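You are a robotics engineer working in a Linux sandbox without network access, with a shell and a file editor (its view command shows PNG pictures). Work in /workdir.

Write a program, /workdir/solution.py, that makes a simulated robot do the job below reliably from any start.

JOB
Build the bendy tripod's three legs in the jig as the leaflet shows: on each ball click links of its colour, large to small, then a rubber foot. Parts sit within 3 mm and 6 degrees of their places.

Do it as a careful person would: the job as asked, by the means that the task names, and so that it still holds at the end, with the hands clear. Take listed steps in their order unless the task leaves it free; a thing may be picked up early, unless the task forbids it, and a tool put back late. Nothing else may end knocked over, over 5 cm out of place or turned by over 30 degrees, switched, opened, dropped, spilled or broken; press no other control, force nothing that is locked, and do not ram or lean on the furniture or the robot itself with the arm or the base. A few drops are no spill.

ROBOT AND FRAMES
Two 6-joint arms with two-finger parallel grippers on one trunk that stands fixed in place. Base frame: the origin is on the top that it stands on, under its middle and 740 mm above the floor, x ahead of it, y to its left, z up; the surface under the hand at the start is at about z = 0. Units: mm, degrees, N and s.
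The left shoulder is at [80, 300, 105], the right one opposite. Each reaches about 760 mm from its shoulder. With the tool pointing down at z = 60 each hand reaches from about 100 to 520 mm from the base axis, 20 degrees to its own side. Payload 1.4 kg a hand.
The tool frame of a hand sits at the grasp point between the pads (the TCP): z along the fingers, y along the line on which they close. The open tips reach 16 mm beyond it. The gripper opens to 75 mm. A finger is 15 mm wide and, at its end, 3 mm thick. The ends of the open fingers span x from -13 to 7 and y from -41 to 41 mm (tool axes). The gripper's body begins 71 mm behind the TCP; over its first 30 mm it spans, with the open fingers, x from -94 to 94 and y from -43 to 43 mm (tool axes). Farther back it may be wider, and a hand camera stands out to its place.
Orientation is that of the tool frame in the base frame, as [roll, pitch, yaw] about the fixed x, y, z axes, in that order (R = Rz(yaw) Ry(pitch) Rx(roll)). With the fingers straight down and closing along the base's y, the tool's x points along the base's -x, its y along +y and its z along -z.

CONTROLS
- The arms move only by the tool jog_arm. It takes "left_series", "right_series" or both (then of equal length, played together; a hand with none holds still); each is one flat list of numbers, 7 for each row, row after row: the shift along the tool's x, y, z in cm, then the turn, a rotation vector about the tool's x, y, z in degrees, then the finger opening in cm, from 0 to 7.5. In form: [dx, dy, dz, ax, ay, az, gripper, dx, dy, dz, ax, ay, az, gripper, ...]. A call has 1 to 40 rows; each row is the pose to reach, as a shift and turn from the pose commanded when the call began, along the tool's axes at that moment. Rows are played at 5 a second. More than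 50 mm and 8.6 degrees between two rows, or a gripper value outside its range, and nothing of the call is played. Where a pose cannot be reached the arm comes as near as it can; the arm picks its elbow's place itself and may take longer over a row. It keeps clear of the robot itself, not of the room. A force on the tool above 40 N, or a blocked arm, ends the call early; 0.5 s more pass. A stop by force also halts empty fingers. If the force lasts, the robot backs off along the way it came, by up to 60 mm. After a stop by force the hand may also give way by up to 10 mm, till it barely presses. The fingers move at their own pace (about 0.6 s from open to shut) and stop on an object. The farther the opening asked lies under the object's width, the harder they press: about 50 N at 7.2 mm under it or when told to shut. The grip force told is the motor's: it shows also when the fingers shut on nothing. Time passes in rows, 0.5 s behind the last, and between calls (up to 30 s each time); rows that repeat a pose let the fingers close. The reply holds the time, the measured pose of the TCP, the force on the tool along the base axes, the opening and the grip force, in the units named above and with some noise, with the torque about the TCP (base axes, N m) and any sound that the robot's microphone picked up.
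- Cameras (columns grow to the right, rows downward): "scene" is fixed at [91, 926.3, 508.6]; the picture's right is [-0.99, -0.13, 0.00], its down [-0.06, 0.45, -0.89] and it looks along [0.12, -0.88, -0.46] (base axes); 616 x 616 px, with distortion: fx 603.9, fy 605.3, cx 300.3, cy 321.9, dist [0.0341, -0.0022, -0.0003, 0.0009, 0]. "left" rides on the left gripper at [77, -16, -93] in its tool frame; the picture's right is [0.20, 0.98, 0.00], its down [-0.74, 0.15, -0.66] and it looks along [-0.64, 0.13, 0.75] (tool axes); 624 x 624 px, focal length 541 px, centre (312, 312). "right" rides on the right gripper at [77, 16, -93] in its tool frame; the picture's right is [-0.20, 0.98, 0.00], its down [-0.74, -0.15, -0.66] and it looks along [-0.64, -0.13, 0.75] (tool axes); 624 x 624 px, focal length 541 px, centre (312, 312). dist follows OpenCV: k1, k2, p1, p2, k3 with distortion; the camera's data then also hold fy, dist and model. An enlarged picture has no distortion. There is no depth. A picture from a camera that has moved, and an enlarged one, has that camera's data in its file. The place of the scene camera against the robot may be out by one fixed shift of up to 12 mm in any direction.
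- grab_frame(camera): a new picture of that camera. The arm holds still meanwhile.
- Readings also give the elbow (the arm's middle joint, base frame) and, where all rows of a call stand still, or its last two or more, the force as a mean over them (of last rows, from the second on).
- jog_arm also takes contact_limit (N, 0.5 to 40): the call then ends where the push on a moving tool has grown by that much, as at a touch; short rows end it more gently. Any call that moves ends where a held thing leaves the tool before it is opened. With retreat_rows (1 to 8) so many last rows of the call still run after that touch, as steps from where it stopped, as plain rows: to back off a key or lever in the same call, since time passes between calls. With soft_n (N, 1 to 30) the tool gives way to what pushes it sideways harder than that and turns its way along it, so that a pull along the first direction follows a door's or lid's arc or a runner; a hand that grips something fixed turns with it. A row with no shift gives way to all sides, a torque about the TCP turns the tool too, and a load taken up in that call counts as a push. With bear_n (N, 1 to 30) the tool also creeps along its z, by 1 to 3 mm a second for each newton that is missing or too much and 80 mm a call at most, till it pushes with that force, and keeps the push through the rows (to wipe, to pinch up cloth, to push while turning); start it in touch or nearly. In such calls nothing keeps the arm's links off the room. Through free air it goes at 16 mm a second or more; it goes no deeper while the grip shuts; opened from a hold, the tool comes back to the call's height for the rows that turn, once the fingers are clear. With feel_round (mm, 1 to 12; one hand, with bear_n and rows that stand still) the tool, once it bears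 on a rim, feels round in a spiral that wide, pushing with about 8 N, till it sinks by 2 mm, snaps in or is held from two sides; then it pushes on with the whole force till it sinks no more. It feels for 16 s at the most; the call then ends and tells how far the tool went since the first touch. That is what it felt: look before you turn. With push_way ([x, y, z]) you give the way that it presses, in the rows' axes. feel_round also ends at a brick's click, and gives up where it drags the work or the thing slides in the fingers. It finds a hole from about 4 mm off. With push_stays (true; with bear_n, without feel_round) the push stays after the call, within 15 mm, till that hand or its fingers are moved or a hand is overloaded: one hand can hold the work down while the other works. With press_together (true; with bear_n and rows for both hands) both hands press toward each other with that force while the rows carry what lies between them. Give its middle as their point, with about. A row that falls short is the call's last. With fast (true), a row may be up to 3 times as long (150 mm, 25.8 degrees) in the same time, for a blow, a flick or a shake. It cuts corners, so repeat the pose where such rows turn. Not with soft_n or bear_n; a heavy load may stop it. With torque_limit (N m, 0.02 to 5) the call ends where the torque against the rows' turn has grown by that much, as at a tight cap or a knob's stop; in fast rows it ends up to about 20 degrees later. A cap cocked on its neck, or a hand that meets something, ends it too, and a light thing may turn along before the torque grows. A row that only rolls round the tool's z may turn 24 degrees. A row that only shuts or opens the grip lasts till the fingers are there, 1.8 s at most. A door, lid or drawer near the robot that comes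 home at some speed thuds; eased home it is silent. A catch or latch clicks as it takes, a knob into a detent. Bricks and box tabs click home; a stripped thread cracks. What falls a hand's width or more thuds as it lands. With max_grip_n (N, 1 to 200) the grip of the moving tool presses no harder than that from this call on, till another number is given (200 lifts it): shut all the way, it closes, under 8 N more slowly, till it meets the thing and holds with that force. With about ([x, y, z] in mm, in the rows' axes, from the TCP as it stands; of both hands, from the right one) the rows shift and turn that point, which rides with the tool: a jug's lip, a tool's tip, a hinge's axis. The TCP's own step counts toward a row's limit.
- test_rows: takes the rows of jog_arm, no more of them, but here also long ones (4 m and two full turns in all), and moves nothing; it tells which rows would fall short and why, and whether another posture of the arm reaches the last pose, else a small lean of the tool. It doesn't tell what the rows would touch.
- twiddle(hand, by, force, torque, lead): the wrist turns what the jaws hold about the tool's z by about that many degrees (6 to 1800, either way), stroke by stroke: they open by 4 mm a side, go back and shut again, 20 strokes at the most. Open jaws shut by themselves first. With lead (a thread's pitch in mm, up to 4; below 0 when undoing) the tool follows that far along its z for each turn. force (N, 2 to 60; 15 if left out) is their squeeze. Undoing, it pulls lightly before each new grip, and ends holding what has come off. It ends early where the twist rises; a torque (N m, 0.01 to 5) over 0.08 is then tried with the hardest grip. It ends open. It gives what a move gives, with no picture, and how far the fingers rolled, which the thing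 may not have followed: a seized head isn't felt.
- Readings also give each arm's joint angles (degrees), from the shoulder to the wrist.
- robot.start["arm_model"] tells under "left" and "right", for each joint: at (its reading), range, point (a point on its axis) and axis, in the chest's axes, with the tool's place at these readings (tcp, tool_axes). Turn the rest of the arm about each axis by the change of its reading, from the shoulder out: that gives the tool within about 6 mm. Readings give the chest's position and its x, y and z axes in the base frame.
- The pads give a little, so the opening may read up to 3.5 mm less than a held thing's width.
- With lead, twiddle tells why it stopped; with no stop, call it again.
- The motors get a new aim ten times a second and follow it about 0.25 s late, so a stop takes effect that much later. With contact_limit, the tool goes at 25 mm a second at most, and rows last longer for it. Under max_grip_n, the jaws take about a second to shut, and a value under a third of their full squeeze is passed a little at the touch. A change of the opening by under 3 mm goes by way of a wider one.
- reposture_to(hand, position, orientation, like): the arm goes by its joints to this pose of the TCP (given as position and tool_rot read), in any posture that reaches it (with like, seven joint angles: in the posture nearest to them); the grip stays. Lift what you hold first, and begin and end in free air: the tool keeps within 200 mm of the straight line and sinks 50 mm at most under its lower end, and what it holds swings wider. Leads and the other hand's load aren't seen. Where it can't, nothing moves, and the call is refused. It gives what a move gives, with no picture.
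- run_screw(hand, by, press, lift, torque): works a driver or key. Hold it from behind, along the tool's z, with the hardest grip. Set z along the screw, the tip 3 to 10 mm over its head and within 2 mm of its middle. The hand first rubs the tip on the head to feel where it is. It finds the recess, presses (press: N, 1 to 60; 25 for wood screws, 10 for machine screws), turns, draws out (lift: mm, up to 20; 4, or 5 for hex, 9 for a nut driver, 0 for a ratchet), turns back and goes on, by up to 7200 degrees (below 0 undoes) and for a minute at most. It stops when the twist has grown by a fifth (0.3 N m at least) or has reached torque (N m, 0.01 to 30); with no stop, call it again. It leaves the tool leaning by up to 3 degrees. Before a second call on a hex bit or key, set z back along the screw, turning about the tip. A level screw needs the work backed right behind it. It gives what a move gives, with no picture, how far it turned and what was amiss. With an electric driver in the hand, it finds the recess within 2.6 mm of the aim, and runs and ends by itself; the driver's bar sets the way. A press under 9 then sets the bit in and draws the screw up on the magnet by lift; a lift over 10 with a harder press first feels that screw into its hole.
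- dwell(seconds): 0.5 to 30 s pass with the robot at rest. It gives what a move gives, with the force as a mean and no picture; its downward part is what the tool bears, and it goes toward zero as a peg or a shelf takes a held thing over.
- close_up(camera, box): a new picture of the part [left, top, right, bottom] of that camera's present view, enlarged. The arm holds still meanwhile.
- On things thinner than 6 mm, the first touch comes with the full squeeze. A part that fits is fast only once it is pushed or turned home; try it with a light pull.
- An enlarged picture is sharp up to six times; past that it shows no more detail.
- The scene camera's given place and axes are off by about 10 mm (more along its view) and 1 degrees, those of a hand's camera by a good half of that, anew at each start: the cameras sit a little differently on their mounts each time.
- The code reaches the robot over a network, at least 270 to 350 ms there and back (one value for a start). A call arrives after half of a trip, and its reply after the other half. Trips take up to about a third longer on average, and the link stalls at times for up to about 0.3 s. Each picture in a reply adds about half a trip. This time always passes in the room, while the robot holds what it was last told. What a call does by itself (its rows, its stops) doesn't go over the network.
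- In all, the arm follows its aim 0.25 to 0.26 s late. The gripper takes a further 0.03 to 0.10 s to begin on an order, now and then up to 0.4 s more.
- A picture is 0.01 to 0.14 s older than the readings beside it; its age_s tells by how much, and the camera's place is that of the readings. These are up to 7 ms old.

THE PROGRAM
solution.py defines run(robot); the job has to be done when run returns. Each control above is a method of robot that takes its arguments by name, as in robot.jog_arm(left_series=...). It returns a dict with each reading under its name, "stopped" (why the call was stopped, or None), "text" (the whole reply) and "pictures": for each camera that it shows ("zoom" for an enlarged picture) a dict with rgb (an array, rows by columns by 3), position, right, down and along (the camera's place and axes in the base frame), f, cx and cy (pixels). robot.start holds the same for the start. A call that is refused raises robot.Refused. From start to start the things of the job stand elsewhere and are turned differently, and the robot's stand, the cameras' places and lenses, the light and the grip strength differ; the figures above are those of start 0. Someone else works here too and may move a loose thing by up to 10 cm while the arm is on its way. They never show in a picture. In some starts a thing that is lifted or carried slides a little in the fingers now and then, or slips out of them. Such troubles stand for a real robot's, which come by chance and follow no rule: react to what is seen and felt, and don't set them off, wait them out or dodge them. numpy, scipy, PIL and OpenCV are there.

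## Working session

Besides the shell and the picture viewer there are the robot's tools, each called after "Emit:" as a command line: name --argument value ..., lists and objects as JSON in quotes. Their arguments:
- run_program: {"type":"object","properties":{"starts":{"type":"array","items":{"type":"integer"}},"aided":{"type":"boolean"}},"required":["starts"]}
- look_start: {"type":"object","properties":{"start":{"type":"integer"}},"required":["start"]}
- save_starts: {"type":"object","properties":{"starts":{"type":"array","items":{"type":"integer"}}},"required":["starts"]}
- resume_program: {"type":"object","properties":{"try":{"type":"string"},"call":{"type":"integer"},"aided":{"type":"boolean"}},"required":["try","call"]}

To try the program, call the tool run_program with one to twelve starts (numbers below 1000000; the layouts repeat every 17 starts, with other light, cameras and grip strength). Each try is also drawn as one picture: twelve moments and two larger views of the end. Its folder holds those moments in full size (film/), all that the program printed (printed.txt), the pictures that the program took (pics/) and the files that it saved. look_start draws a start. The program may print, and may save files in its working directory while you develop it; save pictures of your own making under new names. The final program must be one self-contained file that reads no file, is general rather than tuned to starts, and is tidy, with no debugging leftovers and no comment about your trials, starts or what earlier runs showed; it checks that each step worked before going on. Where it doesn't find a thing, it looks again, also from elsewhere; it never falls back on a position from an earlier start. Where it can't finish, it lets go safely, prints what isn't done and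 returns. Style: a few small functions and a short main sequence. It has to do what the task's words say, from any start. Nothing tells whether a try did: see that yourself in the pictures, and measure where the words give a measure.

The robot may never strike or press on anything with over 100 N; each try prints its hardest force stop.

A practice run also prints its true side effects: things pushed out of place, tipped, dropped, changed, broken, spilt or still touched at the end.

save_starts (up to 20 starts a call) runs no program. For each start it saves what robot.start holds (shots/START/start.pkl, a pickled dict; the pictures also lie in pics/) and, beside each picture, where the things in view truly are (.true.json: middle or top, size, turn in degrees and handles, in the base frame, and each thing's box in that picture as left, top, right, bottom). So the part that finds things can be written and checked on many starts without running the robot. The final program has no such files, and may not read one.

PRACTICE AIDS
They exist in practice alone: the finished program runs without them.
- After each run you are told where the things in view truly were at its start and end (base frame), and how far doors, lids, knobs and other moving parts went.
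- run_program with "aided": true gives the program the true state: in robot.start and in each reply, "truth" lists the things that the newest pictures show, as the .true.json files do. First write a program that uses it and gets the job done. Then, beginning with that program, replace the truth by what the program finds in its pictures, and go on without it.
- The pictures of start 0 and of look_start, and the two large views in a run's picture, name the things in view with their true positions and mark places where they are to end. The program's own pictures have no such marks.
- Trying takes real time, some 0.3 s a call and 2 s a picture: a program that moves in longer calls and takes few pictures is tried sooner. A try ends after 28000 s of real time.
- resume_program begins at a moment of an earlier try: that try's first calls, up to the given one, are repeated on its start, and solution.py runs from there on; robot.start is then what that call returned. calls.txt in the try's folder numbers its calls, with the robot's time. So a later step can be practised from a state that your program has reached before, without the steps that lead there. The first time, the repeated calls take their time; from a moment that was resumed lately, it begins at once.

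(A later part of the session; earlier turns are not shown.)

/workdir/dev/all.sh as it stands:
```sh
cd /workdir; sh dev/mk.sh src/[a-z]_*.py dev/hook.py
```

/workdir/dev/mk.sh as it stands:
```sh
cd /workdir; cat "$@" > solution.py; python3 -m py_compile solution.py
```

```bash
cd /workdir && cat src/e_steps.py dev/hook.py; cat dev/stats.py
```

```text
# ---------------------------------------------------------------- the steps

GOES = 12  # at each piece
# Postures of the left arm in which its camera looks down from high up: opening, base joint angles, other joints.
SWEEPS = ((0., (50, 10, -30, -70), (-37, 93, 79, -16, -108)),
          (75., (-46, -11, 29, 69, 104), (-36, 95, 81, -43, -105)),
          (75., (95, 50, 5, -40), (-40, 110, 80, -35, -105)))


def sweep(arm, between):
    """Views of the table from above, taken by a parked arm; between puts them that far between the usual ones."""
    views = []
    for opening, swings, posture in SWEEPS:
        arm.opening = opening
        for swing in np.interp(np.arange(len(swings)) + between % 1, range(len(swings)), swings):
            arm.swing_to(arm.mirrored((swing, *posture)))
            views.append(arm.look())
    arm.swing_to(arm.mirrored((45, *SWEEPS[1][2])))
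    arm.swing_to(arm.parked)
    return views


def survey(bench):
    for arm in bench.arms:
        arm.slide_to(arm.foot + 180 * heading(arm.q[0]) + 225 * UP, leaning(arm.q[0], 22), pace=1)
        arm.swing_to(arm.parked)
    views = []
    for between in (0, .5):
        views += [view for arm in bench.arms for view in sweep(arm, between)]
        if bench.take_stock(views):
            return
    raise Setback("the tripod's head was not found")


def park(bench, arm):
    if abs(arm.q - arm.parked).max() > 8:
        for q in route(bench, arm, arm.parked):
            arm.swing_to(q)


def travel(bench, arm, tcp, axes):
    """Brings the tool to a pose in free air, with the other arm parked."""
    park(bench, bench.other(arm))
    for q in route(bench, arm, arm.joints_for(tcp, axes)):
        arm.swing_to(q)
    if np.linalg.norm(arm.pose[0] - tcp) > 5:
        arm.slide_to(tcp, axes)


def search(bench, piece):
    """Looks over the table again, from other places than before, for a part that is not where it was."""
    bench.searches[piece[:2]] += 1
    arms = sorted(bench.arms, key=lambda arm: -abs(arm.q - arm.parked).max())
    for arm in arms:
        park(bench, arm)
    for arm in arms:
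        for view in sweep(arm, .37 * bench.searches.total()):
            bench.see_parts(view)
        if bench.accounted_for(*piece[:2], trust=.7):
            return


def measure_part(bench, view, mark, near, search):
    """The marked part, fitted anew near a known pose."""
    others = bench.legs() + [other.piece for other in bench.loose() if other is not mark]
    view = view.hide(in_front(view, near, others))
    (piece,), (support,), (shown,) = fit(view, [near], freedom(near, search, search / 2), search)
    if shown < .3 or support < .6 or filled(view, piece) < .4:
        mark.there = False
        raise Setback(f'the {name(near)} has gone from its place')
    return piece


def measure_held(arm, view):
    """Brings the pose of the held part up to date; it is taken to have turned only if that fits clearly better."""
    hand, colour = view.from_tool(), arm.held.colour
    shaded = arm.held._replace(colour=colour.replace('white', 'grey'))
    (held,), (support,), _ = fit(hand, [shaded], (2, 1, 2, 1, .4, 1), search=3, play=1.5)
    if support < .85:
        guesses = [carried(shaded, GRIP - turn @ GRIP - sunk * shaded.axis, turn) for sunk in (0, 12)
                   for turn in turned(np.outer((0, -10, 10, -22, 22, -35, 35), (0, 1, 0)))]
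        slid = max((fit(hand, [guess], (5, 1, 5, 1, 4, 1), search=8) for guess in guesses), key=lambda found: found.support)
        if slid.support[0] > support + .1:
            held = slid.pieces[0]
    arm.held = held._replace(colour=colour)


def measure_legs(bench, view, search):
    """Fits all that is built as one body; returns the piece, its support and its shown share by leg and kind."""
    found = fit(view, bench.legs(), (search, search, search / 2, .5, .5, 1), search)
    if np.dot(found.support, found.shown) < .55 * max(sum(found.shown), .6):
        raise Setback('the legs do not show as they should')
    keys = [(leg, piece.kind) for leg in STUD_TURN for piece in bench.leg(leg)]
    return dict(zip(keys, zip(*found)))


def pick(bench, mark, arm, tilt):
    """Takes a part by its waist and lifts it."""
    plan, opening = taking(bench, arm, mark.piece, tilt), WIDTH[mark.piece.kind] + PICK_SLACK
    axes = leaning(plan.azimuth, tilt)
    tcp, arm.opening = waist(mark.piece) - axes @ GRIP, opening
    travel(bench, arm, tcp + plan.away, axes)
    view = arm.look()
    if bench.see_parts(view):
        raise Setback('a part has been moved')
    bench.calibrate()
    piece = mark.as_shown_in(view.aim())
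    mark.failed.append((arm, tilt))
    try:
        for share, search, within in ((.3, 10, 2.5), (0, 4, 1.5)):
            piece = measure_part(bench, view if share else arm.look(), mark, piece, search)
            if on_its_side(piece):
                axes = leaning(plan.azimuth + wrapped(azimuth_of(piece.axis) - azimuth_of(mark.piece.axis)), tilt)
            tcp = waist(piece) - axes @ GRIP
            if share and np.linalg.norm(arm.pose[0] - tcp - plan.away) > 5:
                arm.slide_to(tcp + plan.away, axes)
            arm.slide_to(tcp + share * plan.away, axes, within)
        here, now = arm.pose
        arm.set_fingers(0)
        mark.there = False
        if abs(arm.width - WIDTH[piece.kind]) > 2:
            arm.set_fingers(opening)
            raise Setback(f'the fingers did not close on the {name(piece)}')
        arm.held = piece._replace(base=(piece.base - here) @ now * (1, 0, 1), axis=unit(piece.axis @ now * (1, 0, 1)))
        arm.slide_to(tcp + 12 * UP, axes)
    finally:
        arm.slide_to(tcp + plan.away + 5 * UP, axes)
        if not arm.held:
            bench.see_parts(arm.look())
    measure_held(arm, arm.look())


def press(arm, tcp, limit):
    """Lowers the tool over tcp till a snap, or till the command leads the tool by limit; then eases off."""
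    start, sent, lead = arm.pose[0], np.zeros(3), np.zeros(3)
    while not arm.heard('snap') and lead[2] > -limit and arm.pose[0][2] > tcp[2] - 8:
        step = np.r_[(tcp - arm.pose[0])[:2] * (.7 if lead[2] > -4 else .3), -3]
        arm.nudge(step)
        sent += step
        lead = sent - (arm.pose[0] - start)
    arm.nudge(max(-lead[2] - 2, 0) * UP)


def let_go(arm, away):
    tcp, axes = arm.pose
    width, arm.held = WIDTH[arm.held.kind], None
    arm.set_fingers(width + RELEASE_SLACK)
    arm.slide_to(tcp + away, axes)


def set_down(bench, arm, taker, next_tilt):
    """Leaves the held part on the table, upright if the grip allows."""
    (spot, plan), tilt = free_spot(bench, arm, taker, next_tilt), release_tilt(arm.held)
    axes = leaning(plan.azimuth, tilt)
    travel(bench, arm, spot + 20 * UP - axes @ GRIP + plan.away, axes)
    measure_held(arm, arm.look())
    hanging = carried(arm.held, np.zeros(3), axes)
    tcp = spot - waist(hanging) * (1, 1, 0) - lowest(hanging) * UP
    arm.slide_to(tcp + 20 * UP, axes)
    arm.slide_to(tcp + 7 * UP, axes, 2)
    arm.sounds.clear()
    press(arm, tcp, 6)
    bench.marks.append(Mark(put_on_table(arm.held, spot, plan.azimuth), [], trust=0.))
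    let_go(arm, plan.away)


def holding(held, base, azimuth, axis=UP):
    """The tool pose, turned to the azimuth, that brings a held piece's base to a place and its axis nearly upright."""
    axes = leaning(azimuth, grip_tilt(held))
    axes = turned(np.degrees(np.cross(axes @ held.axis, axis))) @ axes
    return base - axes @ held.base, axes


def joining_pose(bench, arm, leg, azimuth, search):
    """The tool pose that seats the held part on a leg, from one picture that shows both."""
    view, under = arm.look(), bench.leg(leg)[-1].kind
    measure_held(arm, view)
    view = view.hide([carried(arm.held, *arm.pose)])
    found = measure_legs(bench, view, search)
    below = found[leg, under][0]
    view = view.hide(in_front(view, below, [piece for piece, _, _ in found.values()]))
    (below,), (support,), (shown,) = fit(view, [below], (.7, .7, .3, .4, .4, .4), play=1.5)
    if support < .45 and shown > .3:
        raise Setback(f'the ball for the {name(arm.held)} does not show')
    return holding(arm.held, below.base + (SEAT[arm.held.kind] - SEAT[under]) * below.axis, azimuth, below.axis)


def click_on(bench, arm, leg):
    """Lines the held part up with the ball on top of a leg, presses it on and lets go."""
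    seat, under = bench.seat(leg, arm.held.kind), bench.leg(leg)[-1].kind
    plan = leaving(bench, arm, seat, grip_tilt(arm.held))
    if plan.cost == np.inf:
        raise Setback(f'the {arm.side} arm cannot bring the {name(seat)} to its ball')
    tcp, axes = holding(arm.held, seat.base, plan.azimuth)
    travel(bench, arm, tcp + HOVER * UP, axes)
    arm.sounds.clear()
    try:
        for search, gap in ((12, 12), (3, 2.5)):
            tcp, axes = joining_pose(bench, arm, leg, plan.azimuth, search)
            arm.slide_to(tcp + (SEAT[under] + sum(BALL[under]) - SEAT[seat.kind] + gap) * UP, axes, 1.5)
        press(arm, tcp, 36)
    finally:
        if arm.held and arm.heard('snap'):
            bench.built[leg] += 1
            let_go(arm, plan.away)
        else:
            arm.slide_to(tcp + HOVER * UP, axes)
    if arm.held:
        raise Setback(f'the {name(seat)} did not snap on')
    check_legs(bench, arm.look())


def check_legs(bench, view):
    """Makes sure that the top piece of each leg is there, and lets the sight of the head refine the calibration."""
    found = measure_legs(bench, view, 6)
    for mark in bench.studs:
        mark.sightings.append(sighting(view, found[mark.piece.colour, 'stud'][0]))
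    bench.calibrate()
    for leg in STUD_TURN:
        piece, support, shown = found[leg, bench.leg(leg)[-1].kind]
        if bench.built[leg] and shown > .5 and support < .3:
            bench.built[leg] -= 1
            raise Setback(f'the {name(piece)} is not on its leg')


def add_piece(bench, leg):
    """One go at the next piece of a leg: mounts it, or moves it or what stands in its way to a better place."""
    seat = bench.seat(leg, KINDS[bench.built[leg]])
    puts = ways_to_mount(bench, seat)
    best_put = min(puts, key=lambda way: puts[way] + abs(way[1] - 22) / 12)
    for arm in bench.arms:
        if arm.held:
            set_down(bench, arm, *best_put)
    while not bench.accounted_for(*seat[:2]) and bench.searches[seat[:2]] < 4:
        search(bench, seat)
    wanted = bench.likeliest(*seat[:2])
    if not wanted:
        raise DeadEnd(f'the {name(seat)} was not found')
    takes = ways_to_take(bench, wanted, bench.arms)
    direct = {way: cost + puts[way[1:]] for way, cost in takes.items() if upright(way[0].piece)}
    if direct and min(direct.values()) < min(takes.values()) + puts[best_put] + 9:
        mark, arm, tilt = min(direct, key=direct.get)
        pick(bench, mark, arm, tilt)
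        click_on(bench, arm, leg)
        return
    takes = takes or ways_to_take(bench, in_the_way(bench, wanted[0]), bench.arms)
    if not takes or puts[best_put] == np.inf:
        raise DeadEnd(f'the {name(seat)} is out of reach')
    mark, arm, tilt = min(takes, key=takes.get)
    pick(bench, mark, arm, tilt)
    set_down(bench, arm, *best_put)


def build(bench):
    """Builds level by level, as the leaflet does, and the legs farthest from the arms first."""
    order = sorted(STUD_TURN, key=lambda leg: -min(np.linalg.norm(bench.seat(leg, 'stud').base - arm.base)
                                                   for arm in bench.arms))
    goes = Counter()
    while todo := [leg for leg in order if bench.built[leg] < len(KINDS) and goes[leg, bench.built[leg]] < GOES]:
        if sum(arm.stops for arm in bench.arms) > 2:
            raise Setback('the arms keep running into something')
        leg = min(todo, key=bench.built.get)
        level = bench.built[leg]
        setback = attempt(add_piece, bench, leg)
        goes[leg, level] += GOES if isinstance(setback, DeadEnd) else 1


def clear_away(bench, arm):
    if arm.held:
        set_down(bench, arm, arm, 22)
    park(bench, arm)


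def attempt(step, *arguments):
    """Runs a step; returns the setback that it met, if any."""
    try:
        step(*arguments)
    except Setback as setback:
        print(f'Setback: {setback}.')
        return setback


def run(robot):
    bench = Bench(robot)
    if attempt(survey, bench) is None:
        attempt(build, bench)
        for arm in bench.arms:
            attempt(clear_away, bench, arm)
    missing = [f'{kind} of the {leg} leg' for leg, count in bench.built.items() for kind in KINDS[count:]]
    print('Not done: ' + ', '.join(missing) + '.' if missing else 'All three legs are built.')


# ======================= dev hook (not part of the final program)
import pickle as _pk, time as _time, traceback as _tb
np.set_printoptions(precision=1, suppress=True, linewidth=220)
_dbg = open('dbg.txt', 'w'); _LOG = []; _FITS = []
def dbg(*a): print(len(_LOG) - 1, *a, file=_dbg, flush=True)
class _Proxy:
    def __init__(s, robot):
        s.robot = robot; s.start = robot.start; s.Refused = robot.Refused; _LOG.append(('start', {}, s.strip(robot.start)))
    def strip(s, r):
        r = dict(r); r['pictures'] = {k: {a: b for a, b in p.items() if a != 'rgb'} for k, p in (r.get('pictures') or {}).items()}; return r
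    def __getattr__(s, n):
        def call(**k):
            r = getattr(s.robot, n)(**k); _LOG.append((n, k, s.strip(r)))
            snd = [l for l in r['text'].splitlines() if l.startswith('heard')]
            if snd or r.get('stopped'): dbg('   !!', r.get('stopped'), snd)
            return r
        return call
_run = run
def run(robot):
    t = _time.process_time()
    try: _run(_Proxy(robot))
    except Exception: dbg(_tb.format_exc()); raise
    finally:
        _pk.dump((_LOG, _FITS), open('log.pkl', 'wb')); dbg('mem', __import__('resource').getrusage(0).ru_maxrss // 1024, 'cpu', round(_time.process_time() - t), 'clock', [r['clock'] for _, _, r in _LOG if 'clock' in r][-1])
def _truth():
    for n, k, r in _LOG[::-1]:
        if r.get('truth') is not None and n in ('grab_frame', 'start'): return r['truth']
    return []
def _near(piece):
    c = [t for t in _truth() if t['name'] == name(piece)]
    return min(c, key=lambda t: np.linalg.norm(np.array(t['centre']) - middle(piece))) if c else None
_tag = [None]
def _wrap(n, before=None, after=None, tag=False):
    if n not in globals(): return
    f = globals()[n]
    def w(*a, **k):
        if before: before(*a, **k)
        old = _tag[0]
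        if tag: _tag[0] = n
        try: r = f(*a, **k)
        except Setback as e: dbg('  SETBACK in', n, e, _sup() if n.startswith('meas') else ''); raise
        finally: _tag[0] = old
        if after: after(r, *a, **k)
        return r
    globals()[n] = w
_vi = View.__init__
def _init(s, *a): _vi(s, *a); s.index = len(_LOG) - 1
View.__init__ = _init
_last = [None]
def _fit_after(r, view, *a, **k):
    _last[0] = r
    if _tag[0]: _FITS.append((_tag[0], view.index, view.place, view.axes, [tuple(p) for p in r.pieces], r.support, r.shown))
_wrap('fit', after=_fit_after)
def _sup(): return ' '.join(f'{s:.2f}/{h:.2f}' for s, h in zip(_last[0].support, _last[0].shown))
def _m(r, *a, **k):
    p = _last[0].pieces[0]; t = _near(p)
    dbg('  measure', r is not None, p.base, _sup(), t and p.base[:2] - t['centre'][:2])
_wrap('measure_part', after=_m, tag=True)
def _mh(r, arm, *a, **k):
    h = arm.held; w = carried(h, *arm.pose); t = _near(w)
    dbg('  held', h.base, f'tilt {np.degrees(np.arctan2(-h.axis[0], -h.axis[2])):.1f} side {np.degrees(h.axis[1]):.1f}', _sup(), 'w', round(arm.width, 1), 'world', w.base, np.degrees(w.axis[:2]), t and (t['centre'], t.get('tilt')))
_wrap('measure_held', after=_mh, tag=True)
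def _ml(r, *a, **k):
    dbg('  legs', _sup(), _last[0].pieces[0].base, np.degrees(_last[0].pieces[0].axis[:2]), [(t['centre'], t.get('tilt')) for t in map(_near, [p for p in _last[0].pieces if p.kind != 'stud']) if t][-3:])
_wrap('measure_legs', after=_ml, tag=True)
_wrap('pick', before=lambda b, mark, arm, tilt, *a, **k: dbg('PICK', name(mark.piece), mark.piece.base, '' if upright(mark.piece) else mark.piece.axis, arm.side, tilt, 'clock', [r['clock'] for _, _, r in _LOG if 'clock' in r][-1]))
_wrap('click_on', before=lambda b, arm, leg: dbg('CLICK', leg))
_wrap('free_spot', after=lambda r, b, arm, *a: dbg('DOWN', r, 'tilt', grip_tilt(arm.held), release_tilt(arm.held)))
_wrap('search', before=lambda *a: dbg('SEARCH', a[1][:2]), after=lambda r, b, p: dbg('  found', [(m.piece.base, m.piece.axis, round(m.trust, 2)) for m in b.loose(*p[:2])], 'others', [(name(m.piece), m.piece.base, round(m.trust, 2)) for m in b.loose() if m.trust < 1 and m.piece[:2] != p[:2]]))
_wrap('survey', after=lambda r, b: dbg('survey', b.head, b.leaflet, len(b.marks), *[a.errors for a in b.arms]))
_wrap('joining_pose', after=lambda r, b, arm, *a: dbg('  below', _sup(), 'off', arm.pose[0] - r[0], rotvec_of(r[1] @ arm.pose[1].T)), tag=True)
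_pi = [0]
def _pb(arm, tcp, *a): _pi[0] = len(_LOG); dbg('  press from', arm.pose[0] - tcp)
def _pa(r, arm, tcp, *a):
    J = [x[2] for x in _LOG[_pi[0] - 8:] if x[0] == 'jog_arm']; J = J[-(len(_LOG) - _pi[0]) - 1:]; s = arm.side
    dbg('  press', arm.heard('snap'), 'end', arm.pose[0] - tcp, 'z', np.array([j[s + '_position'][2] - J[0][s + '_position'][2] for j in J[1:]]), 'fz', np.array([j[s + '_wrist_force'][2] for j in J]).round().astype(int))
_wrap('press', before=_pb, after=_pa)
import sys,re,numpy as np
P=[];H=[]
for f in sys.argv[1:]:
    first=None
    for l in open(f+'/dbg.txt'):
        if 'PICK' in l: first=None; what=' '.join(l.split()[:4])
        m=re.search(r'held \[(.*?)\] tilt (\S+) side (\S+) (\S+)/',l)
        if m:
            v=np.array([*map(float,m[1].split()),float(m[2])]); first=v if first is None else first; d=v-first
            if np.linalg.norm(d[:3])>1.3 or abs(d[3])>2 or float(m[4])<.8: print(f[5:],l.split()[0],what,'held change',d.round(1),m[4],l[-28:].strip())
        m=re.search(r'press (True|False) end \[(.*?)\] z \[(.*?)\] fz \[(.*?)\]',l)
        if m:
            fz=np.array(m[4].split(),float); e=np.array(m[2].split(),float); P.append((m[1]=='True',len(fz),fz.max()-fz[0],*e))
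            if fz.max()-fz[0]>11 or (m[1]=='False' and len(fz)>9): print(f[5:],what,l.strip()[:200])
        if 'SETBACK' in l or "pop" in l or 'thud' in l or 'Traceback' in l: print(f[5:],l.strip()[:150])
P=np.array(P); s=P[P[:,0]>0]; np.set_printoptions(precision=1,suppress=True)
print(len(P),len(s),'snap force pct',np.percentile(s[:,2],[50,90,100]),'end mean',s[:,3:].mean(0),'sd',s[:,3:].std(0),'z range',s[:,5].min(),s[:,5].max())
```

```bash
cd /workdir && sh dev/all.sh && tail -3 solution.py | cut -c1-100 && grep -c drop solution.py
```

```text
    J = [x[2] for x in _LOG[_pi[0] - 8:] if x[0] == 'jog_arm']; J = J[-(len(_LOG) - _pi[0]) - 1:]; s
    dbg('  press', arm.heard('snap'), 'end', arm.pose[0] - tcp, 'z', np.array([j[s + '_position'][2]
_wrap('press', before=_pb, after=_pa)
0
```

Emit:
run_program --starts '[67,77,78,79,80,81,82,83]'

```text
start 67: the program ran to its end; ended at 670 s after 414 calls; force stops 0; side effects: none; picture: runs/026_start67/film.png
truly, at the start (base frame, mm): large orange link middle [195.0, 411.0, 27.0], turned -149.0 degrees; medium orange link middle [200.0, -108.0, 25.0], turned -8.0 degrees; small orange link middle [235.0, 240.0, 22.0], turned 169.0 degrees; rubber foot middle [367.0, -112.0, 15.0], turned -123.0 degrees; large teal link middle [376.0, -17.0, 27.0], turned 40.0 degrees; medium teal link middle [524.0, 333.0, 25.0], turned 75.0 degrees; small teal link middle [442.0, -203.0, 22.0], turned 163.0 degrees; rubber foot middle [338.0, 185.0, 15.0], turned -148.0 degrees; large white link middle [420.0, 128.0, 27.0], turned -113.0 degrees; medium white link middle [189.0, 19.0, 25.0], turned 172.0 degrees; small white link middle [391.0, 257.0, 22.0], turned 162.0 degrees; rubber foot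 middle [489.0, 246.0, 15.0], turned -175.0 degrees; bendy tripod head middle [279.0, 80.0, 46.0], turned -90.0 degrees; leaflet middle [583.0, -7.0, 133.0], turned -87.0 degrees
truly, at the end (base frame, mm): large orange link middle [310.0, 79.0, 95.0], turned 100.0 degrees; medium orange link middle [310.0, 79.0, 135.0], turned 21.0 degrees; small orange link middle [310.0, 79.0, 170.0], turned 125.0 degrees; rubber foot middle [263.0, 53.0, 197.0], turned -95.0 degrees; large teal link middle [264.0, 107.0, 95.0], turned -4.0 degrees; medium teal link middle [264.0, 107.0, 135.0], turned 13.0 degrees; small teal link middle [264.0, 107.0, 170.0], turned -147.0 degrees; rubber foot middle [310.0, 79.0, 197.0], turned -167.0 degrees; large white link middle [263.0, 53.0, 95.0], turned -118.0 degrees; medium white link middle [263.0, 53.0, 135.0], turned -174.0 degrees; small white link middle [263.0, 53.0, 170.0], turned 119.0 degrees; rubber foot middle [264.0, 107.0, 197.0], turned 164.0 degrees; bendy tripod head middle [279.0, 80.0, 46.0], turned -91.0 degrees
All three legs are built.

start 77: the program ran to its end; ended at 735 s after 441 calls; force stops 0; side effects: none; picture: runs/026_start77/film.png
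truly, at the start (base frame, mm): large orange link middle [317.0, 393.0, 27.0], turned 60.0 degrees; medium orange link middle [311.0, 315.0, 25.0], turned 47.0 degrees; small orange link middle [348.0, 127.0, 22.0], turned -164.0 degrees; rubber foot middle [375.0, -80.0, 15.0], turned 107.0 degrees; medium teal link middle [144.0, 158.0, 25.0], turned 95.0 degrees; rubber foot middle [193.0, 403.0, 15.0], turned -133.0 degrees; large white link middle [415.0, 479.0, 27.0], turned -25.0 degrees; medium white link middle [232.0, -100.0, 25.0], turned -76.0 degrees; small white link middle [239.0, 258.0, 22.0], turned -7.0 degrees; rubber foot middle [214.0, 350.0, 15.0], turned -21.0 degrees; leaflet middle [538.0, 171.0, 133.0], turned -92.0 degrees; bendy tripod head middle [229.0, 130.0, 46.0], turned -90.0 degrees
truly, at the end (base frame, mm): large orange link middle [260.0, 130.0, 95.0], turned 52.0 degrees; medium orange link middle [260.0, 130.0, 135.0], turned 6.0 degrees; small orange link middle [260.0, 130.0, 170.0], turned -162.0 degrees; rubber foot middle [260.0, 130.0, 197.0], turned 117.0 degrees; large teal link middle [213.0, 156.0, 95.0], turned 42.0 degrees; medium teal link middle [213.0, 156.0, 135.0], turned 43.0 degrees; small teal link middle [213.0, 156.0, 170.0], turned 170.0 degrees; rubber foot middle [213.0, 156.0, 197.0], turned 120.0 degrees; large white link middle [214.0, 103.0, 95.0], turned -55.0 degrees; medium white link middle [214.0, 103.0, 135.0], turned -71.0 degrees; small white link middle [214.0, 103.0, 170.0], turned -67.0 degrees; rubber foot middle [214.0, 103.0, 197.0], turned -119.0 degrees; bendy tripod head middle [229.0, 130.0, 46.0], turned -89.0 degrees; leaflet middle [538.0, 171.0, 133.0], turned -92.0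 degrees; dive filter middle [272.0, -795.0, 35.0], turned -90.0 degrees; anti-fog insert middle [310.0, -795.0, 26.0], turned -90.0 degrees
Setback: a part has been moved.
All three legs are built.

start 78: the program ran to its end; ended at 680 s after 409 calls; force stops 0; side effects: none; picture: runs/026_start78/film.png
truly, at the start (base frame, mm): large orange link middle [408.0, 359.0, 27.0], turned -98.0 degrees; medium orange link middle [237.0, -412.0, 25.0], turned -112.0 degrees; small orange link middle [251.0, -166.0, 22.0], turned -144.0 degrees; rubber foot middle [353.0, -147.0, 15.0], turned 124.0 degrees; large teal link middle [365.0, -334.0, 27.0], turned 133.0 degrees; medium teal link middle [213.0, 103.0, 25.0], turned 57.0 degrees; small teal link middle [313.0, -219.0, 22.0], turned 14.0 degrees; rubber foot middle [403.0, -98.0, 15.0], turned 24.0 degrees; large white link middle [212.0, 257.0, 27.0], turned 85.0 degrees; medium white link middle [186.0, -395.0, 25.0], turned -8.0 degrees; small white link middle [246.0, 170.0, 22.0], turned -169.0 degrees; leaflet middle [586.0, 113.0, 133.0], turned -90.0 degrees; bendy tripod head middle [279.0, -20.0, 46.0], turned -90.0 degrees
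truly, at the end (base frame, mm): large orange link middle [310.0, -20.0, 95.0], turned -160.0 degrees; medium orange link middle [310.0, -20.0, 135.0], turned -15.0 degrees; small orange link middle [310.0, -20.0, 170.0], turned -128.0 degrees; rubber foot middle [310.0, -20.0, 197.0], turned 145.0 degrees; large teal link middle [263.0, 7.0, 95.0], turned 145.0 degrees; medium teal link middle [263.0, 7.0, 135.0], turned 54.0 degrees; small teal link middle [263.0, 7.0, 170.0], turned 53.0 degrees; rubber foot middle [263.0, -47.0, 197.0], turned 46.0 degrees; large white link middle [263.0, -47.0, 95.0], turned -49.0 degrees; medium white link middle [263.0, -47.0, 135.0], turned 119.0 degrees; small white link middle [263.0, -47.0, 170.0], turned 174.0 degrees; rubber foot middle [263.0, 7.0, 197.0], turned -88.0 degrees; bendy tripod head middle [279.0, -20.0, 46.0], turned -90.0 degrees
All three legs are built.

start 79: the program ran to its end; ended at 640 s after 403 calls; force stops 0; side effects: none; picture: runs/026_start79/film.png
truly, at the start (base frame, mm): large orange link middle [134.0, 141.0, 27.0], turned -49.0 degrees; medium orange link middle [317.0, -295.0, 25.0], turned 127.0 degrees; small orange link middle [341.0, 499.0, 22.0], turned -114.0 degrees; rubber foot middle [117.0, -171.0, 15.0], turned -100.0 degrees; large teal link middle [276.0, -200.0, 27.0], turned -44.0 degrees; medium teal link middle [191.0, 118.0, 25.0], turned -63.0 degrees; small teal link middle [285.0, -119.0, 22.0], turned -90.0 degrees; rubber foot middle [157.0, 403.0, 15.0], turned -157.0 degrees; large white link middle [310.0, 336.0, 27.0], turned -84.0 degrees; medium white link middle [415.0, 84.0, 25.0], turned 55.0 degrees; small white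 link middle [213.0, -55.0, 22.0], turned 162.0 degrees; rubber foot middle [251.0, 301.0, 15.0], turned -79.0 degrees; bendy tripod head middle [279.0, 80.0, 46.0], turned -90.0 degrees; leaflet middle [564.0, 36.0, 133.0], turned -93.0 degrees
truly, at the end (base frame, mm): large orange link middle [311.0, 79.0, 95.0], turned -55.0 degrees; medium orange link middle [311.0, 79.0, 135.0], turned 180.0 degrees; small orange link middle [311.0, 79.0, 170.0], turned 169.0 degrees; rubber foot middle [311.0, 79.0, 197.0], turned -43.0 degrees; large teal link middle [264.0, 106.0, 95.0], turned -35.0 degrees; medium teal link middle [264.0, 106.0, 135.0], turned -83.0 degrees; small teal link middle [264.0, 106.0, 170.0], turned -72.0 degrees; rubber foot middle [264.0, 106.0, 197.0], turned 84.0 degrees; large white link middle [264.0, 53.0, 95.0], turned -82.0 degrees; medium white link middle [264.0, 53.0, 135.0], turned 60.0 degrees; small white link middle [264.0, 53.0, 170.0], turned 178.0 degrees; rubber foot middle [264.0, 53.0, 197.0], turned -152.0 degrees; bendy tripod head middle [280.0, 79.0, 46.0], turned -90.0 degrees
All three legs are built.

start 80: the program ran to its end; ended at 676 s after 418 calls; force stops 0; side effects: none; picture: runs/026_start80/film.png
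truly, at the start (base frame, mm): large orange link middle [149.0, 194.0, 27.0], turned 147.0 degrees; medium orange link middle [261.0, 197.0, 25.0], turned 16.0 degrees; small orange link middle [188.0, 73.0, 22.0], turned 175.0 degrees; large teal link middle [421.0, -107.0, 27.0], turned -130.0 degrees; medium teal link middle [261.0, 484.0, 25.0], turned 177.0 degrees; small teal link middle [357.0, -234.0, 22.0], turned -110.0 degrees; rubber foot middle [197.0, 137.0, 15.0], turned -170.0 degrees; large white link middle [404.0, 212.0, 27.0], turned 111.0 degrees; medium white link middle [329.0, -85.0, 25.0], turned -6.0 degrees; small white link middle [404.0, 49.0, 22.0], turned 152.0 degrees; rubber foot middle [326.0, 270.0, 15.0], turned 39.0 degrees; leaflet middle [565.0, 159.0, 133.0], turned -88.0 degrees; bendy tripod head middle [279.0, 80.0, 46.0], turned -90.0 degrees
truly, at the end (base frame, mm): large orange link middle [310.0, 80.0, 95.0], turned 127.0 degrees; medium orange link middle [310.0, 80.0, 135.0], turned -6.0 degrees; small orange link middle [310.0, 80.0, 170.0], turned 164.0 degrees; rubber foot middle [264.0, 107.0, 197.0], turned -133.0 degrees; large teal link middle [264.0, 107.0, 95.0], turned -140.0 degrees; medium teal link middle [264.0, 107.0, 135.0], turned 73.0 degrees; small teal link middle [264.0, 107.0, 170.0], turned -94.0 degrees; rubber foot middle [263.0, 53.0, 197.0], turned 159.0 degrees; large white link middle [263.0, 53.0, 95.0], turned 134.0 degrees; medium white link middle [263.0, 53.0, 135.0], turned 14.0 degrees; small white link middle [263.0, 53.0, 170.0], turned 164.0 degrees; rubber foot middle [310.0, 80.0, 197.0], turned 3.0 degrees; bendy tripod head middle [279.0, 80.0, 46.0], turned -91.0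 degrees; leaflet middle [565.0, 159.0, 133.0], turned -88.0 degrees
All three legs are built.

start 81: the program ran to its end; ended at 631 s after 394 calls; force stops 0; side effects: none; picture: runs/026_start81/film.png
truly, at the start (base frame, mm): large orange link middle [317.0, 260.0, 27.0], turned -108.0 degrees; medium orange link middle [113.0, -126.0, 25.0], turned -146.0 degrees; rubber foot middle [289.0, -172.0, 15.0], turned -47.0 degrees; large teal link middle [133.0, 43.0, 27.0], turned -50.0 degrees; medium teal link middle [176.0, 106.0, 25.0], turned 67.0 degrees; small teal link middle [173.0, -90.0, 22.0], turned -69.0 degrees; rubber foot middle [329.0, 315.0, 15.0], turned 171.0 degrees; large white link middle [201.0, 200.0, 27.0], turned 107.0 degrees; medium white link middle [300.0, -290.0, 25.0], turned -24.0 degrees; small white link middle [424.0, -30.0, 22.0], turned 136.0 degrees; rubber foot middle [229.0, 509.0, 15.0], turned 18.0 degrees; bendy tripod head middle [279.0, 80.0, 46.0], turned -90.0 degrees; leaflet middle [588.0, 83.0, 133.0], turned -86.0 degrees
truly, at the end (base frame, mm): large orange link middle [311.0, 79.0, 95.0], turned -141.0 degrees; medium orange link middle [311.0, 79.0, 135.0], turned -96.0 degrees; small orange link middle [311.0, 79.0, 170.0], turned -113.0 degrees; rubber foot middle [311.0, 79.0, 197.0], turned -24.0 degrees; large teal link middle [264.0, 106.0, 95.0], turned -33.0 degrees; medium teal link middle [264.0, 106.0, 135.0], turned 91.0 degrees; small teal link middle [264.0, 106.0, 170.0], turned -47.0 degrees; rubber foot middle [264.0, 53.0, 197.0], turned 116.0 degrees; large white link middle [264.0, 53.0, 95.0], turned 87.0 degrees; medium white link middle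 [264.0, 53.0, 135.0], turned 23.0 degrees; small white link middle [264.0, 53.0, 170.0], turned 105.0 degrees; rubber foot middle [264.0, 106.0, 197.0], turned -79.0 degrees; bendy tripod head middle [280.0, 80.0, 46.0], turned -90.0 degrees
All three legs are built.

start 82: the program ran to its end; ended at 678 s after 417 calls; force stops 0; side effects: none; picture: runs/026_start82/film.png
truly, at the start (base frame, mm): large orange link middle [224.0, 318.0, 27.0], turned -105.0 degrees; medium orange link middle [185.0, 216.0, 25.0], turned 92.0 degrees; small orange link middle [292.0, 532.0, 22.0], turned 0.0 degrees; rubber foot middle [133.0, 42.0, 15.0], turned 149.0 degrees; large teal link middle [340.0, 3.0, 27.0], turned -124.0 degrees; medium teal link middle [294.0, 367.0, 25.0], turned 103.0 degrees; small teal link middle [424.0, 54.0, 22.0], turned -103.0 degrees; rubber foot middle [365.0, 285.0, 15.0], turned -93.0 degrees; large white link middle [307.0, 484.0, 27.0], turned 174.0 degrees; medium white link middle [411.0, 211.0, 25.0], turned -30.0 degrees; small white link middle [197.0, -54.0, 22.0], turned -49.0 degrees; rubber foot middle [148.0, 104.0, 15.0], turned 29.0 degrees; leaflet middle [588.0, 197.0, 133.0], turned -94.0 degrees; bendy tripod head middle [279.0, 130.0, 46.0], turned -90.0 degrees
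truly, at the end (base frame, mm): large orange link middle [311.0, 130.0, 95.0], turned -148.0 degrees; rubber foot middle [311.0, 130.0, 197.0], turned -174.0 degrees; large teal link middle [264.0, 156.0, 95.0], turned -149.0 degrees; medium teal link middle [264.0, 156.0, 135.0], turned 34.0 degrees; small teal link middle [264.0, 156.0, 170.0], turned -118.0 degrees; rubber foot middle [264.0, 103.0, 197.0], turned -131.0 degrees; large white link middle [264.0, 103.0, 95.0], turned 101.0 degrees; medium white link middle [264.0, 103.0, 135.0], turned -20.0 degrees; small white link middle [264.0, 103.0, 170.0], turned -24.0 degrees; rubber foot middle [264.0, 156.0, 197.0], turned 95.0 degrees; bendy tripod head middle [280.0, 129.0, 46.0], turned -90.0 degrees
Setback: a part has been moved.
All three legs are built.

start 83: the program ran to its end; ended at 632 s after 416 calls; force stops 0; side effects: none; picture: runs/026_start83/film.png
truly, at the start (base frame, mm): large orange link middle [381.0, 361.0, 27.0], turned 162.0 degrees; medium orange link middle [227.0, 192.0, 25.0], turned -162.0 degrees; small orange link middle [286.0, 283.0, 22.0], turned 46.0 degrees; rubber foot middle [253.0, -10.0, 15.0], turned 157.0 degrees; large teal link middle [213.0, 25.0, 27.0], turned 71.0 degrees; medium teal link middle [474.0, 387.0, 25.0], turned -2.0 degrees; small teal link middle [155.0, 111.0, 22.0], turned -59.0 degrees; rubber foot middle [569.0, 309.0, 15.0], turned -89.0 degrees; large white link middle [368.0, -1.0, 27.0], turned -45.0 degrees; medium white link middle [165.0, -40.0, 25.0], turned -63.0 degrees; rubber foot middle [419.0, 467.0, 15.0], turned 132.0 degrees; bendy tripod head middle [325.0, 142.0, 46.0], turned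 -135.0 degrees; leaflet middle [497.0, -102.0, 133.0], turned -136.0 degrees
truly, at the end (base frame, mm): large orange link middle [347.0, 120.0, 95.0], turned 119.0 degrees; medium orange link middle [347.0, 120.0, 135.0], turned -176.0 degrees; small orange link middle [347.0, 120.0, 170.0], turned 18.0 degrees; rubber foot middle [347.0, 120.0, 197.0], turned -176.0 degrees; large teal link middle [333.0, 172.0, 95.0], turned 84.0 degrees; medium teal link middle [333.0, 172.0, 135.0], turned -61.0 degrees; small teal link middle [333.0, 172.0, 170.0], turned -50.0 degrees; rubber foot middle [295.0, 134.0, 197.0], turned -126.0 degrees; large white link middle [295.0, 134.0, 95.0], turned 9.0 degrees; medium white link middle [295.0, 134.0, 135.0], turned -25.0 degrees; small white link middle [295.0, 134.0, 170.0], turned 77.0 degrees; rubber foot middle [333.0, 172.0, 197.0], turned 74.0 degrees; bendy tripod head middle [325.0, 142.0, 46.0], turned -135.0 degrees; leaflet middle [497.0, -102.0, 133.0], turned -136.0 degrees
All three legs are built.
```

View /workdir/runs/026_start82/film.png

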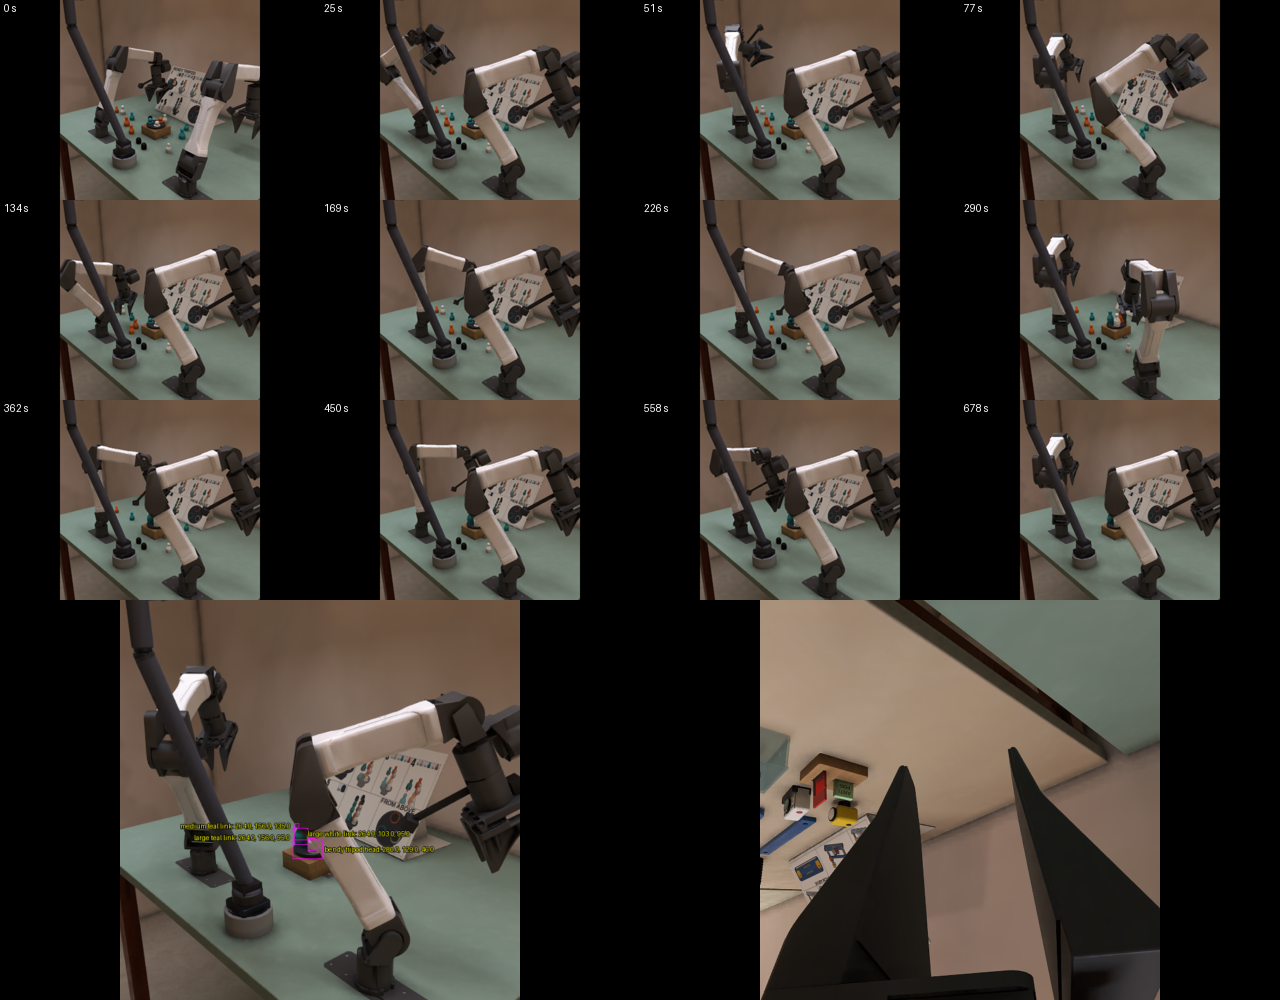

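```bash
cd /workdir && python3 dev/stats.py runs/026_* && tail -qn1 runs/026_*/dbg.txt
```

```text
026_start77 62   SETBACK in pick a part has been moved
026_start77 344 326 PICK small teal held change [-1.  -0.2  0.9 -0.1] 0.95 156.  172.9] [1.1 0.5] None
026_start82 62   SETBACK in pick a part has been moved
96 96 snap force pct [3. 5. 8.] end mean [-0.   0.2 -0.5] sd [0.7 0.6 0.7] z range -3.0 1.5
414 mem 247 cpu 145 clock 670.3
441 mem 248 cpu 165 clock 735.2
409 mem 255 cpu 154 clock 679.5
403 mem 248 cpu 137 clock 639.6
418 mem 246 cpu 147 clock 676.1
394 mem 252 cpu 140 clock 631.0
417 mem 251 cpu 146 clock 677.9
416 mem 243 cpu 138 clock 632.1
```

```bash
cd /workdir && cat dev/t_plan.py; echo ------; cat dev/t_wide.py; echo ------; cat dev/off.py; echo -----; cat dev/t_lying.py; cat lay.py
```

```text
import sys,json,re; sys.path.insert(0,'/workdir/dev'); from off import *
g=src('a_head','b_vision','c_bench','d_plan','e_steps'); UP=g['UP']; Piece=g['Piece']; Mark=g['Mark']; GRIP=g['GRIP']
def world(s):
    st=pickle.load(open(f'shots/{s}/start.pkl','rb')); T={}
    for f in glob.glob(f'shots/{s}/pics/*.true.json'):
        for t in json.load(open(f))['things']: T[t['name'],tuple(t['centre'])]=t
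    b=g['Bench'](types.SimpleNamespace(start=st))
    for t in T.values():
        w=t['name'].split(); c=np.array([*t['centre'][:2],0.])
        if w[-1]=='link': b.marks.append(Mark(Piece(w[0],w[1],c,UP),[]))
        if w[-1]=='foot': b.marks.append(Mark(Piece('foot','black',c,UP),[]))
        if w[-1]=='head': b.studs=[Mark(Piece('stud',k,c+31*g['heading'](t['yaw']+90.+a),UP),[]) for k,a in g['STUD_TURN'].items()]
        if w[-1]=='leaflet': b.leaflet=c-96.5*g['heading'](t['yaw']+90.),t['yaw']+90.
    n=g['heading'](b.head[1]); b.wall=n,b.head[0]@n+420
    P=g['MAP_POINTS']; b.ground=np.where((b.distance(P)>0)&(abs(P[...,1])<560)&(P[...,0]>90)&(P[...,0]<650),1,-1)
    return b
def put(arm,q): arm.read_pose=g['forward'](arm.foot,arm.reading_at(q))[:2]
def simulate(b):
    out=[]
    for a in b.arms: put(a,a.parked)
    def go(arm,tcp,axes):
        o=b.other(arm); put(o,o.parked); R=g['route'](b,arm,arm.joints_for(tcp,axes)); path=np.vstack([np.linspace(x,y,30) for x,y in zip([arm.q,*R],R)])
        out.append(f"v{len(R)-1}/{g['clearance'](b,arm,path,max(arm.width,arm.opening),arm.held).min():.0f}"); put(arm,R[-1])
    def pick(b,mark,arm,tilt):
        p=g['taking'](b,arm,mark.piece,tilt); h=g['grasped'](mark.piece,p.azimuth,tilt); out.append(f"|{mark.piece.kind[0]}{mark.piece.colour[0]}{'' if g['upright'](mark.piece) else '_LY'} {arm.side[0].upper()}{tilt} {g['wrapped'](p.azimuth-g['azimuth_of'](mark.piece.base-arm.base)):.0f}:{p.cost:.1f}")
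        ax=g['leaning'](p.azimuth,tilt); tcp=g['waist'](mark.piece)-ax@GRIP; arm.width=arm.opening=g['WIDTH'][h.kind]+18; go(arm,tcp+p.away,ax); arm.held=h; mark.there=False; arm.width=30; arm.opening=0; put(arm,arm.joints_for(tcp+p.away+5*UP,ax))
    def click(b,arm,leg):
        seat=b.seat(leg,arm.held.kind); p=g['leaving'](b,arm,seat,g['grip_tilt'](arm.held)); out.append(f">{p.azimuth-g['azimuth_of'](seat.base-arm.base):.0f}:{p.cost:.1f}")
        go(arm,*g['holding'](arm.held,seat.base+32*UP,p.azimuth)); tcp,ax=g['holding'](arm.held,seat.base,p.azimuth); put(arm,arm.joints_for(tcp+p.away,ax)); arm.held=None; b.built[leg]+=1
    def down(b,arm,*a):
        tilt=g['release_tilt'](arm.held); spot,p=g['free_spot'](b,arm,*a); out.append(f'RELAY{spot[:2]}t{tilt:.0f}:{p.cost:.1f}'); ax=g['leaning'](p.azimuth,tilt)
        go(arm,spot+20*UP-ax@GRIP+p.away,ax); b.marks.append(Mark(g['put_on_table'](arm.held,spot,p.azimuth),[])); arm.held=None
    def search(b,piece): b.built[[k for k in b.built if np.allclose(b.seat(k,piece.kind).base,piece.base)][0]]+=1; raise g['Setback']('')
    g.update(pick=pick,click_on=click,set_down=down,search=search,print=lambda t:len(t)>12 and out.append('!!'+t))
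    return out
if __name__=='__main__':
  for s in map(int,sys.argv[1:]):
    b=world(s); t0=time.time(); out=simulate(b); g['build'](b)
    txt=' '.join(out).split('|')
    odd=[t for t in txt if '!!' in t or 'RELAY' in t or any(float(x)>6 for x in re.findall(r':([\d.]+)',t)) or any(int(x)<9 for x in re.findall(r'/(-?\d+)',t))]
    print(s,round(time.time()-t0),'s',len(txt)-1,'|'.join(odd),flush=True)
------
import sys; sys.path.insert(0,'/workdir/dev'); from off import *
g=src('a_head','b_vision'); rng=np.random.default_rng(0); res=[]
for run in sys.argv[1:]:
    R=Replay(g,run)
    for f in R.F:
        if f[0]!='measure_part': continue
        v,(p,)=R.view(f); d=np.linalg.norm(p.base-v.place)
        if d<150 or f[5][0]<.6: continue
        for amp in (3,12,21):
            near=p._replace(base=p.base*(1,1,0 if g['upright'](p) else 1)+amp*g['heading'](rng.uniform(0,360)))
            (q,),(s,),(sh,)=g['fit'](v,[near],g['freedom'](near,24,5),24)
            res.append((amp,np.linalg.norm(q.base-p.base),s-f[5][0],run,f[1],p.kind,p.colour))
for amp in (3,12,21):
    r=np.array([x[1:3] for x in res if x[0]==amp]); print(amp,len(r),np.percentile(r[:,0],[50,90,99,100]),np.percentile(r[:,1]*100,[0,1,10,50]))
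for x in sorted(res,key=lambda x:-x[1])[:8]: print(x)
------
"""offline helpers: load a run's log with pictures"""
import pickle, glob, cv2, numpy as np, types, sys, time
def load(run):
    L, F = pickle.load(open(run + '/log.pkl', 'rb'))
    files = {}
    for f in sorted(glob.glob(run + '/pics/*.png'), key=lambda f: int(f.split('/')[-1].split('_')[0])): files.setdefault(f.split('_')[-1][:-4], []).append(f)
    for n, k, r in L:
        for cam, p in r['pictures'].items():
            if files.get(cam): p['file'] = files[cam].pop(0)
    return L, F
def pic(p):
    p = dict(p); p['rgb'] = cv2.imread(p['file'])[..., ::-1].copy(); return p
def src(*names):
    g = {}
    for n in names: exec(compile(open('/workdir/src/' + n + '.py').read(), n, 'exec'), g)
    return g
def truth(L, upto=None):
    T = {}
    for n, k, r in L[:upto]:
        for t in r.get('truth') or []: T.setdefault((t['name'], tuple(t['centre'])), t)
    return list(T.values())
def views(g, L, upto=None):
    robot = types.SimpleNamespace(start=L[0][2]); arms = [g['Arm'](robot, s) for s in ('left', 'right')]; V = []
    for n, k, r in L[1:upto]:
        if n == 'grab_frame':
            a = arms[k['camera'] == 'right']; rr = {'pictures': {a.side: pic(r['pictures'][a.side])}}
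            robot.grab_frame = lambda camera: rr; V.append(a.look())
        elif 'clock' in r:
            for a in arms: a.note(r)
    return arms, V
def draw(g, v, pieces, gamma=.7, im=None, col=(0, 255, 0)):
    if im is None: im = ((v.layer('image')[..., ::-1] / 255) ** gamma * 255).astype(np.uint8).copy()
    for pts, n, _ in g['visible_outlines'](v, pieces):
        for u in v.project(pts): cv2.circle(im, tuple(np.round(u * 16).astype(int)), 10, col, -1, cv2.LINE_AA, 4)
    return im
def mont(ims, n, size=None, out='/workdir/pics/a.png'):
    if size: ims = [cv2.resize(i, (size, size), interpolation=cv2.INTER_AREA) for i in ims]
    ims = list(ims)
    while len(ims) % n: ims.append(np.zeros_like(ims[0]))
    cv2.imwrite(out, np.vstack([np.hstack(ims[i:i + n]) for i in range(0, len(ims), n)]))
np.set_printoptions(precision=1, suppress=True, linewidth=220)
class Replay:
    """views of a run with the camera places that the run used"""
    def __init__(s, g, run):
        s.g = g; s.L, s.F = load(run); s.robot = types.SimpleNamespace(start=s.L[0][2]); s.arms = {k: g['Arm'](s.robot, k) for k in ('left', 'right')}
        for k in s.arms: s.raw(next(i for i, x in enumerate(s.L) if x[0] == 'grab_frame' and x[1]['camera'] == k))
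    def raw(s, i):
        a = s.arms[s.L[i][1]['camera']]; a.note(next(x[2] for x in s.L[i::-1] if 'clock' in x[2] and 'left_position' in x[2]))
        rr = {'pictures': {a.side: pic(s.L[i][2]['pictures'][a.side])}}; s.robot.grab_frame = lambda camera: rr
        return a.look()
    def view(s, f):
        v = s.raw(f[1]); v = v.from_tool() if f[0] == 'measure_held' else v; v.place, v.axes = f[2], f[3]
        return v, [s.g['Piece'](*p) for p in f[4]]
-----
import sys; sys.path.insert(0,'/workdir/dev'); from t_plan import *
ok=0; N=list(range(int(sys.argv[1]),int(sys.argv[2])))
for n in N:
    rng=np.random.default_rng(n); b=world(n%17); level=rng.integers(4); leg=rng.choice(list(b.built))
    for k in b.built: b.built[k]=level
    b.marks=[m for m in b.marks if g['KINDS'].index(m.piece.kind)>=level]
    seat=b.seat(leg,g['KINDS'][level]); c=b.loose(*seat[:2])
    if not c: continue
    for m in c: m.there=False
    while True:
        u=rng.uniform(0,1); spot=u*c[0].piece.base+(1-u)*b.head[0]+rng.normal(0,70,3)*(1,1,0)
        if b.distance(spot)>30 and 90<spot[0]<650 and abs(spot[1])<560: break
    az=rng.uniform(-180,180); p=g['lying'](seat,spot,az) if n%8 else g['resting'](seat,spot,-UP); b.marks.append(Mark(p,[])); out=simulate(b); t0=time.time()
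    for go in range(6):
        try: g['add_piece'](b,leg)
        except g['Setback'] as e: out.append('!!'+str(e)); break
        if b.built[leg]>level: ok+=1; break
    print(n,round(time.time()-t0),'OK ' if b.built[leg]>level else 'BAD',spot[:2],round(az),f'd{b.fixed_distance(spot):.0f}',re.sub(r' v\d/\d\d+','',' '.join(out))[:230],flush=True)
print(ok,len(N))
import json,pickle,numpy as np,sys
for s in range(17):
    T={}
    for c in ['scene','left','right']:
        for t in json.load(open(f'shots/{s}/pics/000_{c}.true.json'))['things']:
            T[(t['name'],tuple(t['centre']))]=t
    d=pickle.load(open(f'shots/{s}/start.pkl','rb'))
    print('==',s,'cam',d['pictures']['scene']['position'],'f',d['pictures']['scene']['f'],'L',d['left_position'],d['left_tool_rot'],'R',d['right_position'],d['right_tool_rot'])
    ab=lambda n:''.join(w[0] for w in n.split())
    print('  ',' '.join(f"{ab(n)}({c[0]:.0f},{c[1]:.0f})"+(f"y{t['yaw']:.0f}" if 'head' in n or 'leaf' in n or 'jig' in n else '') for (n,c),t in sorted(T.items())))
```

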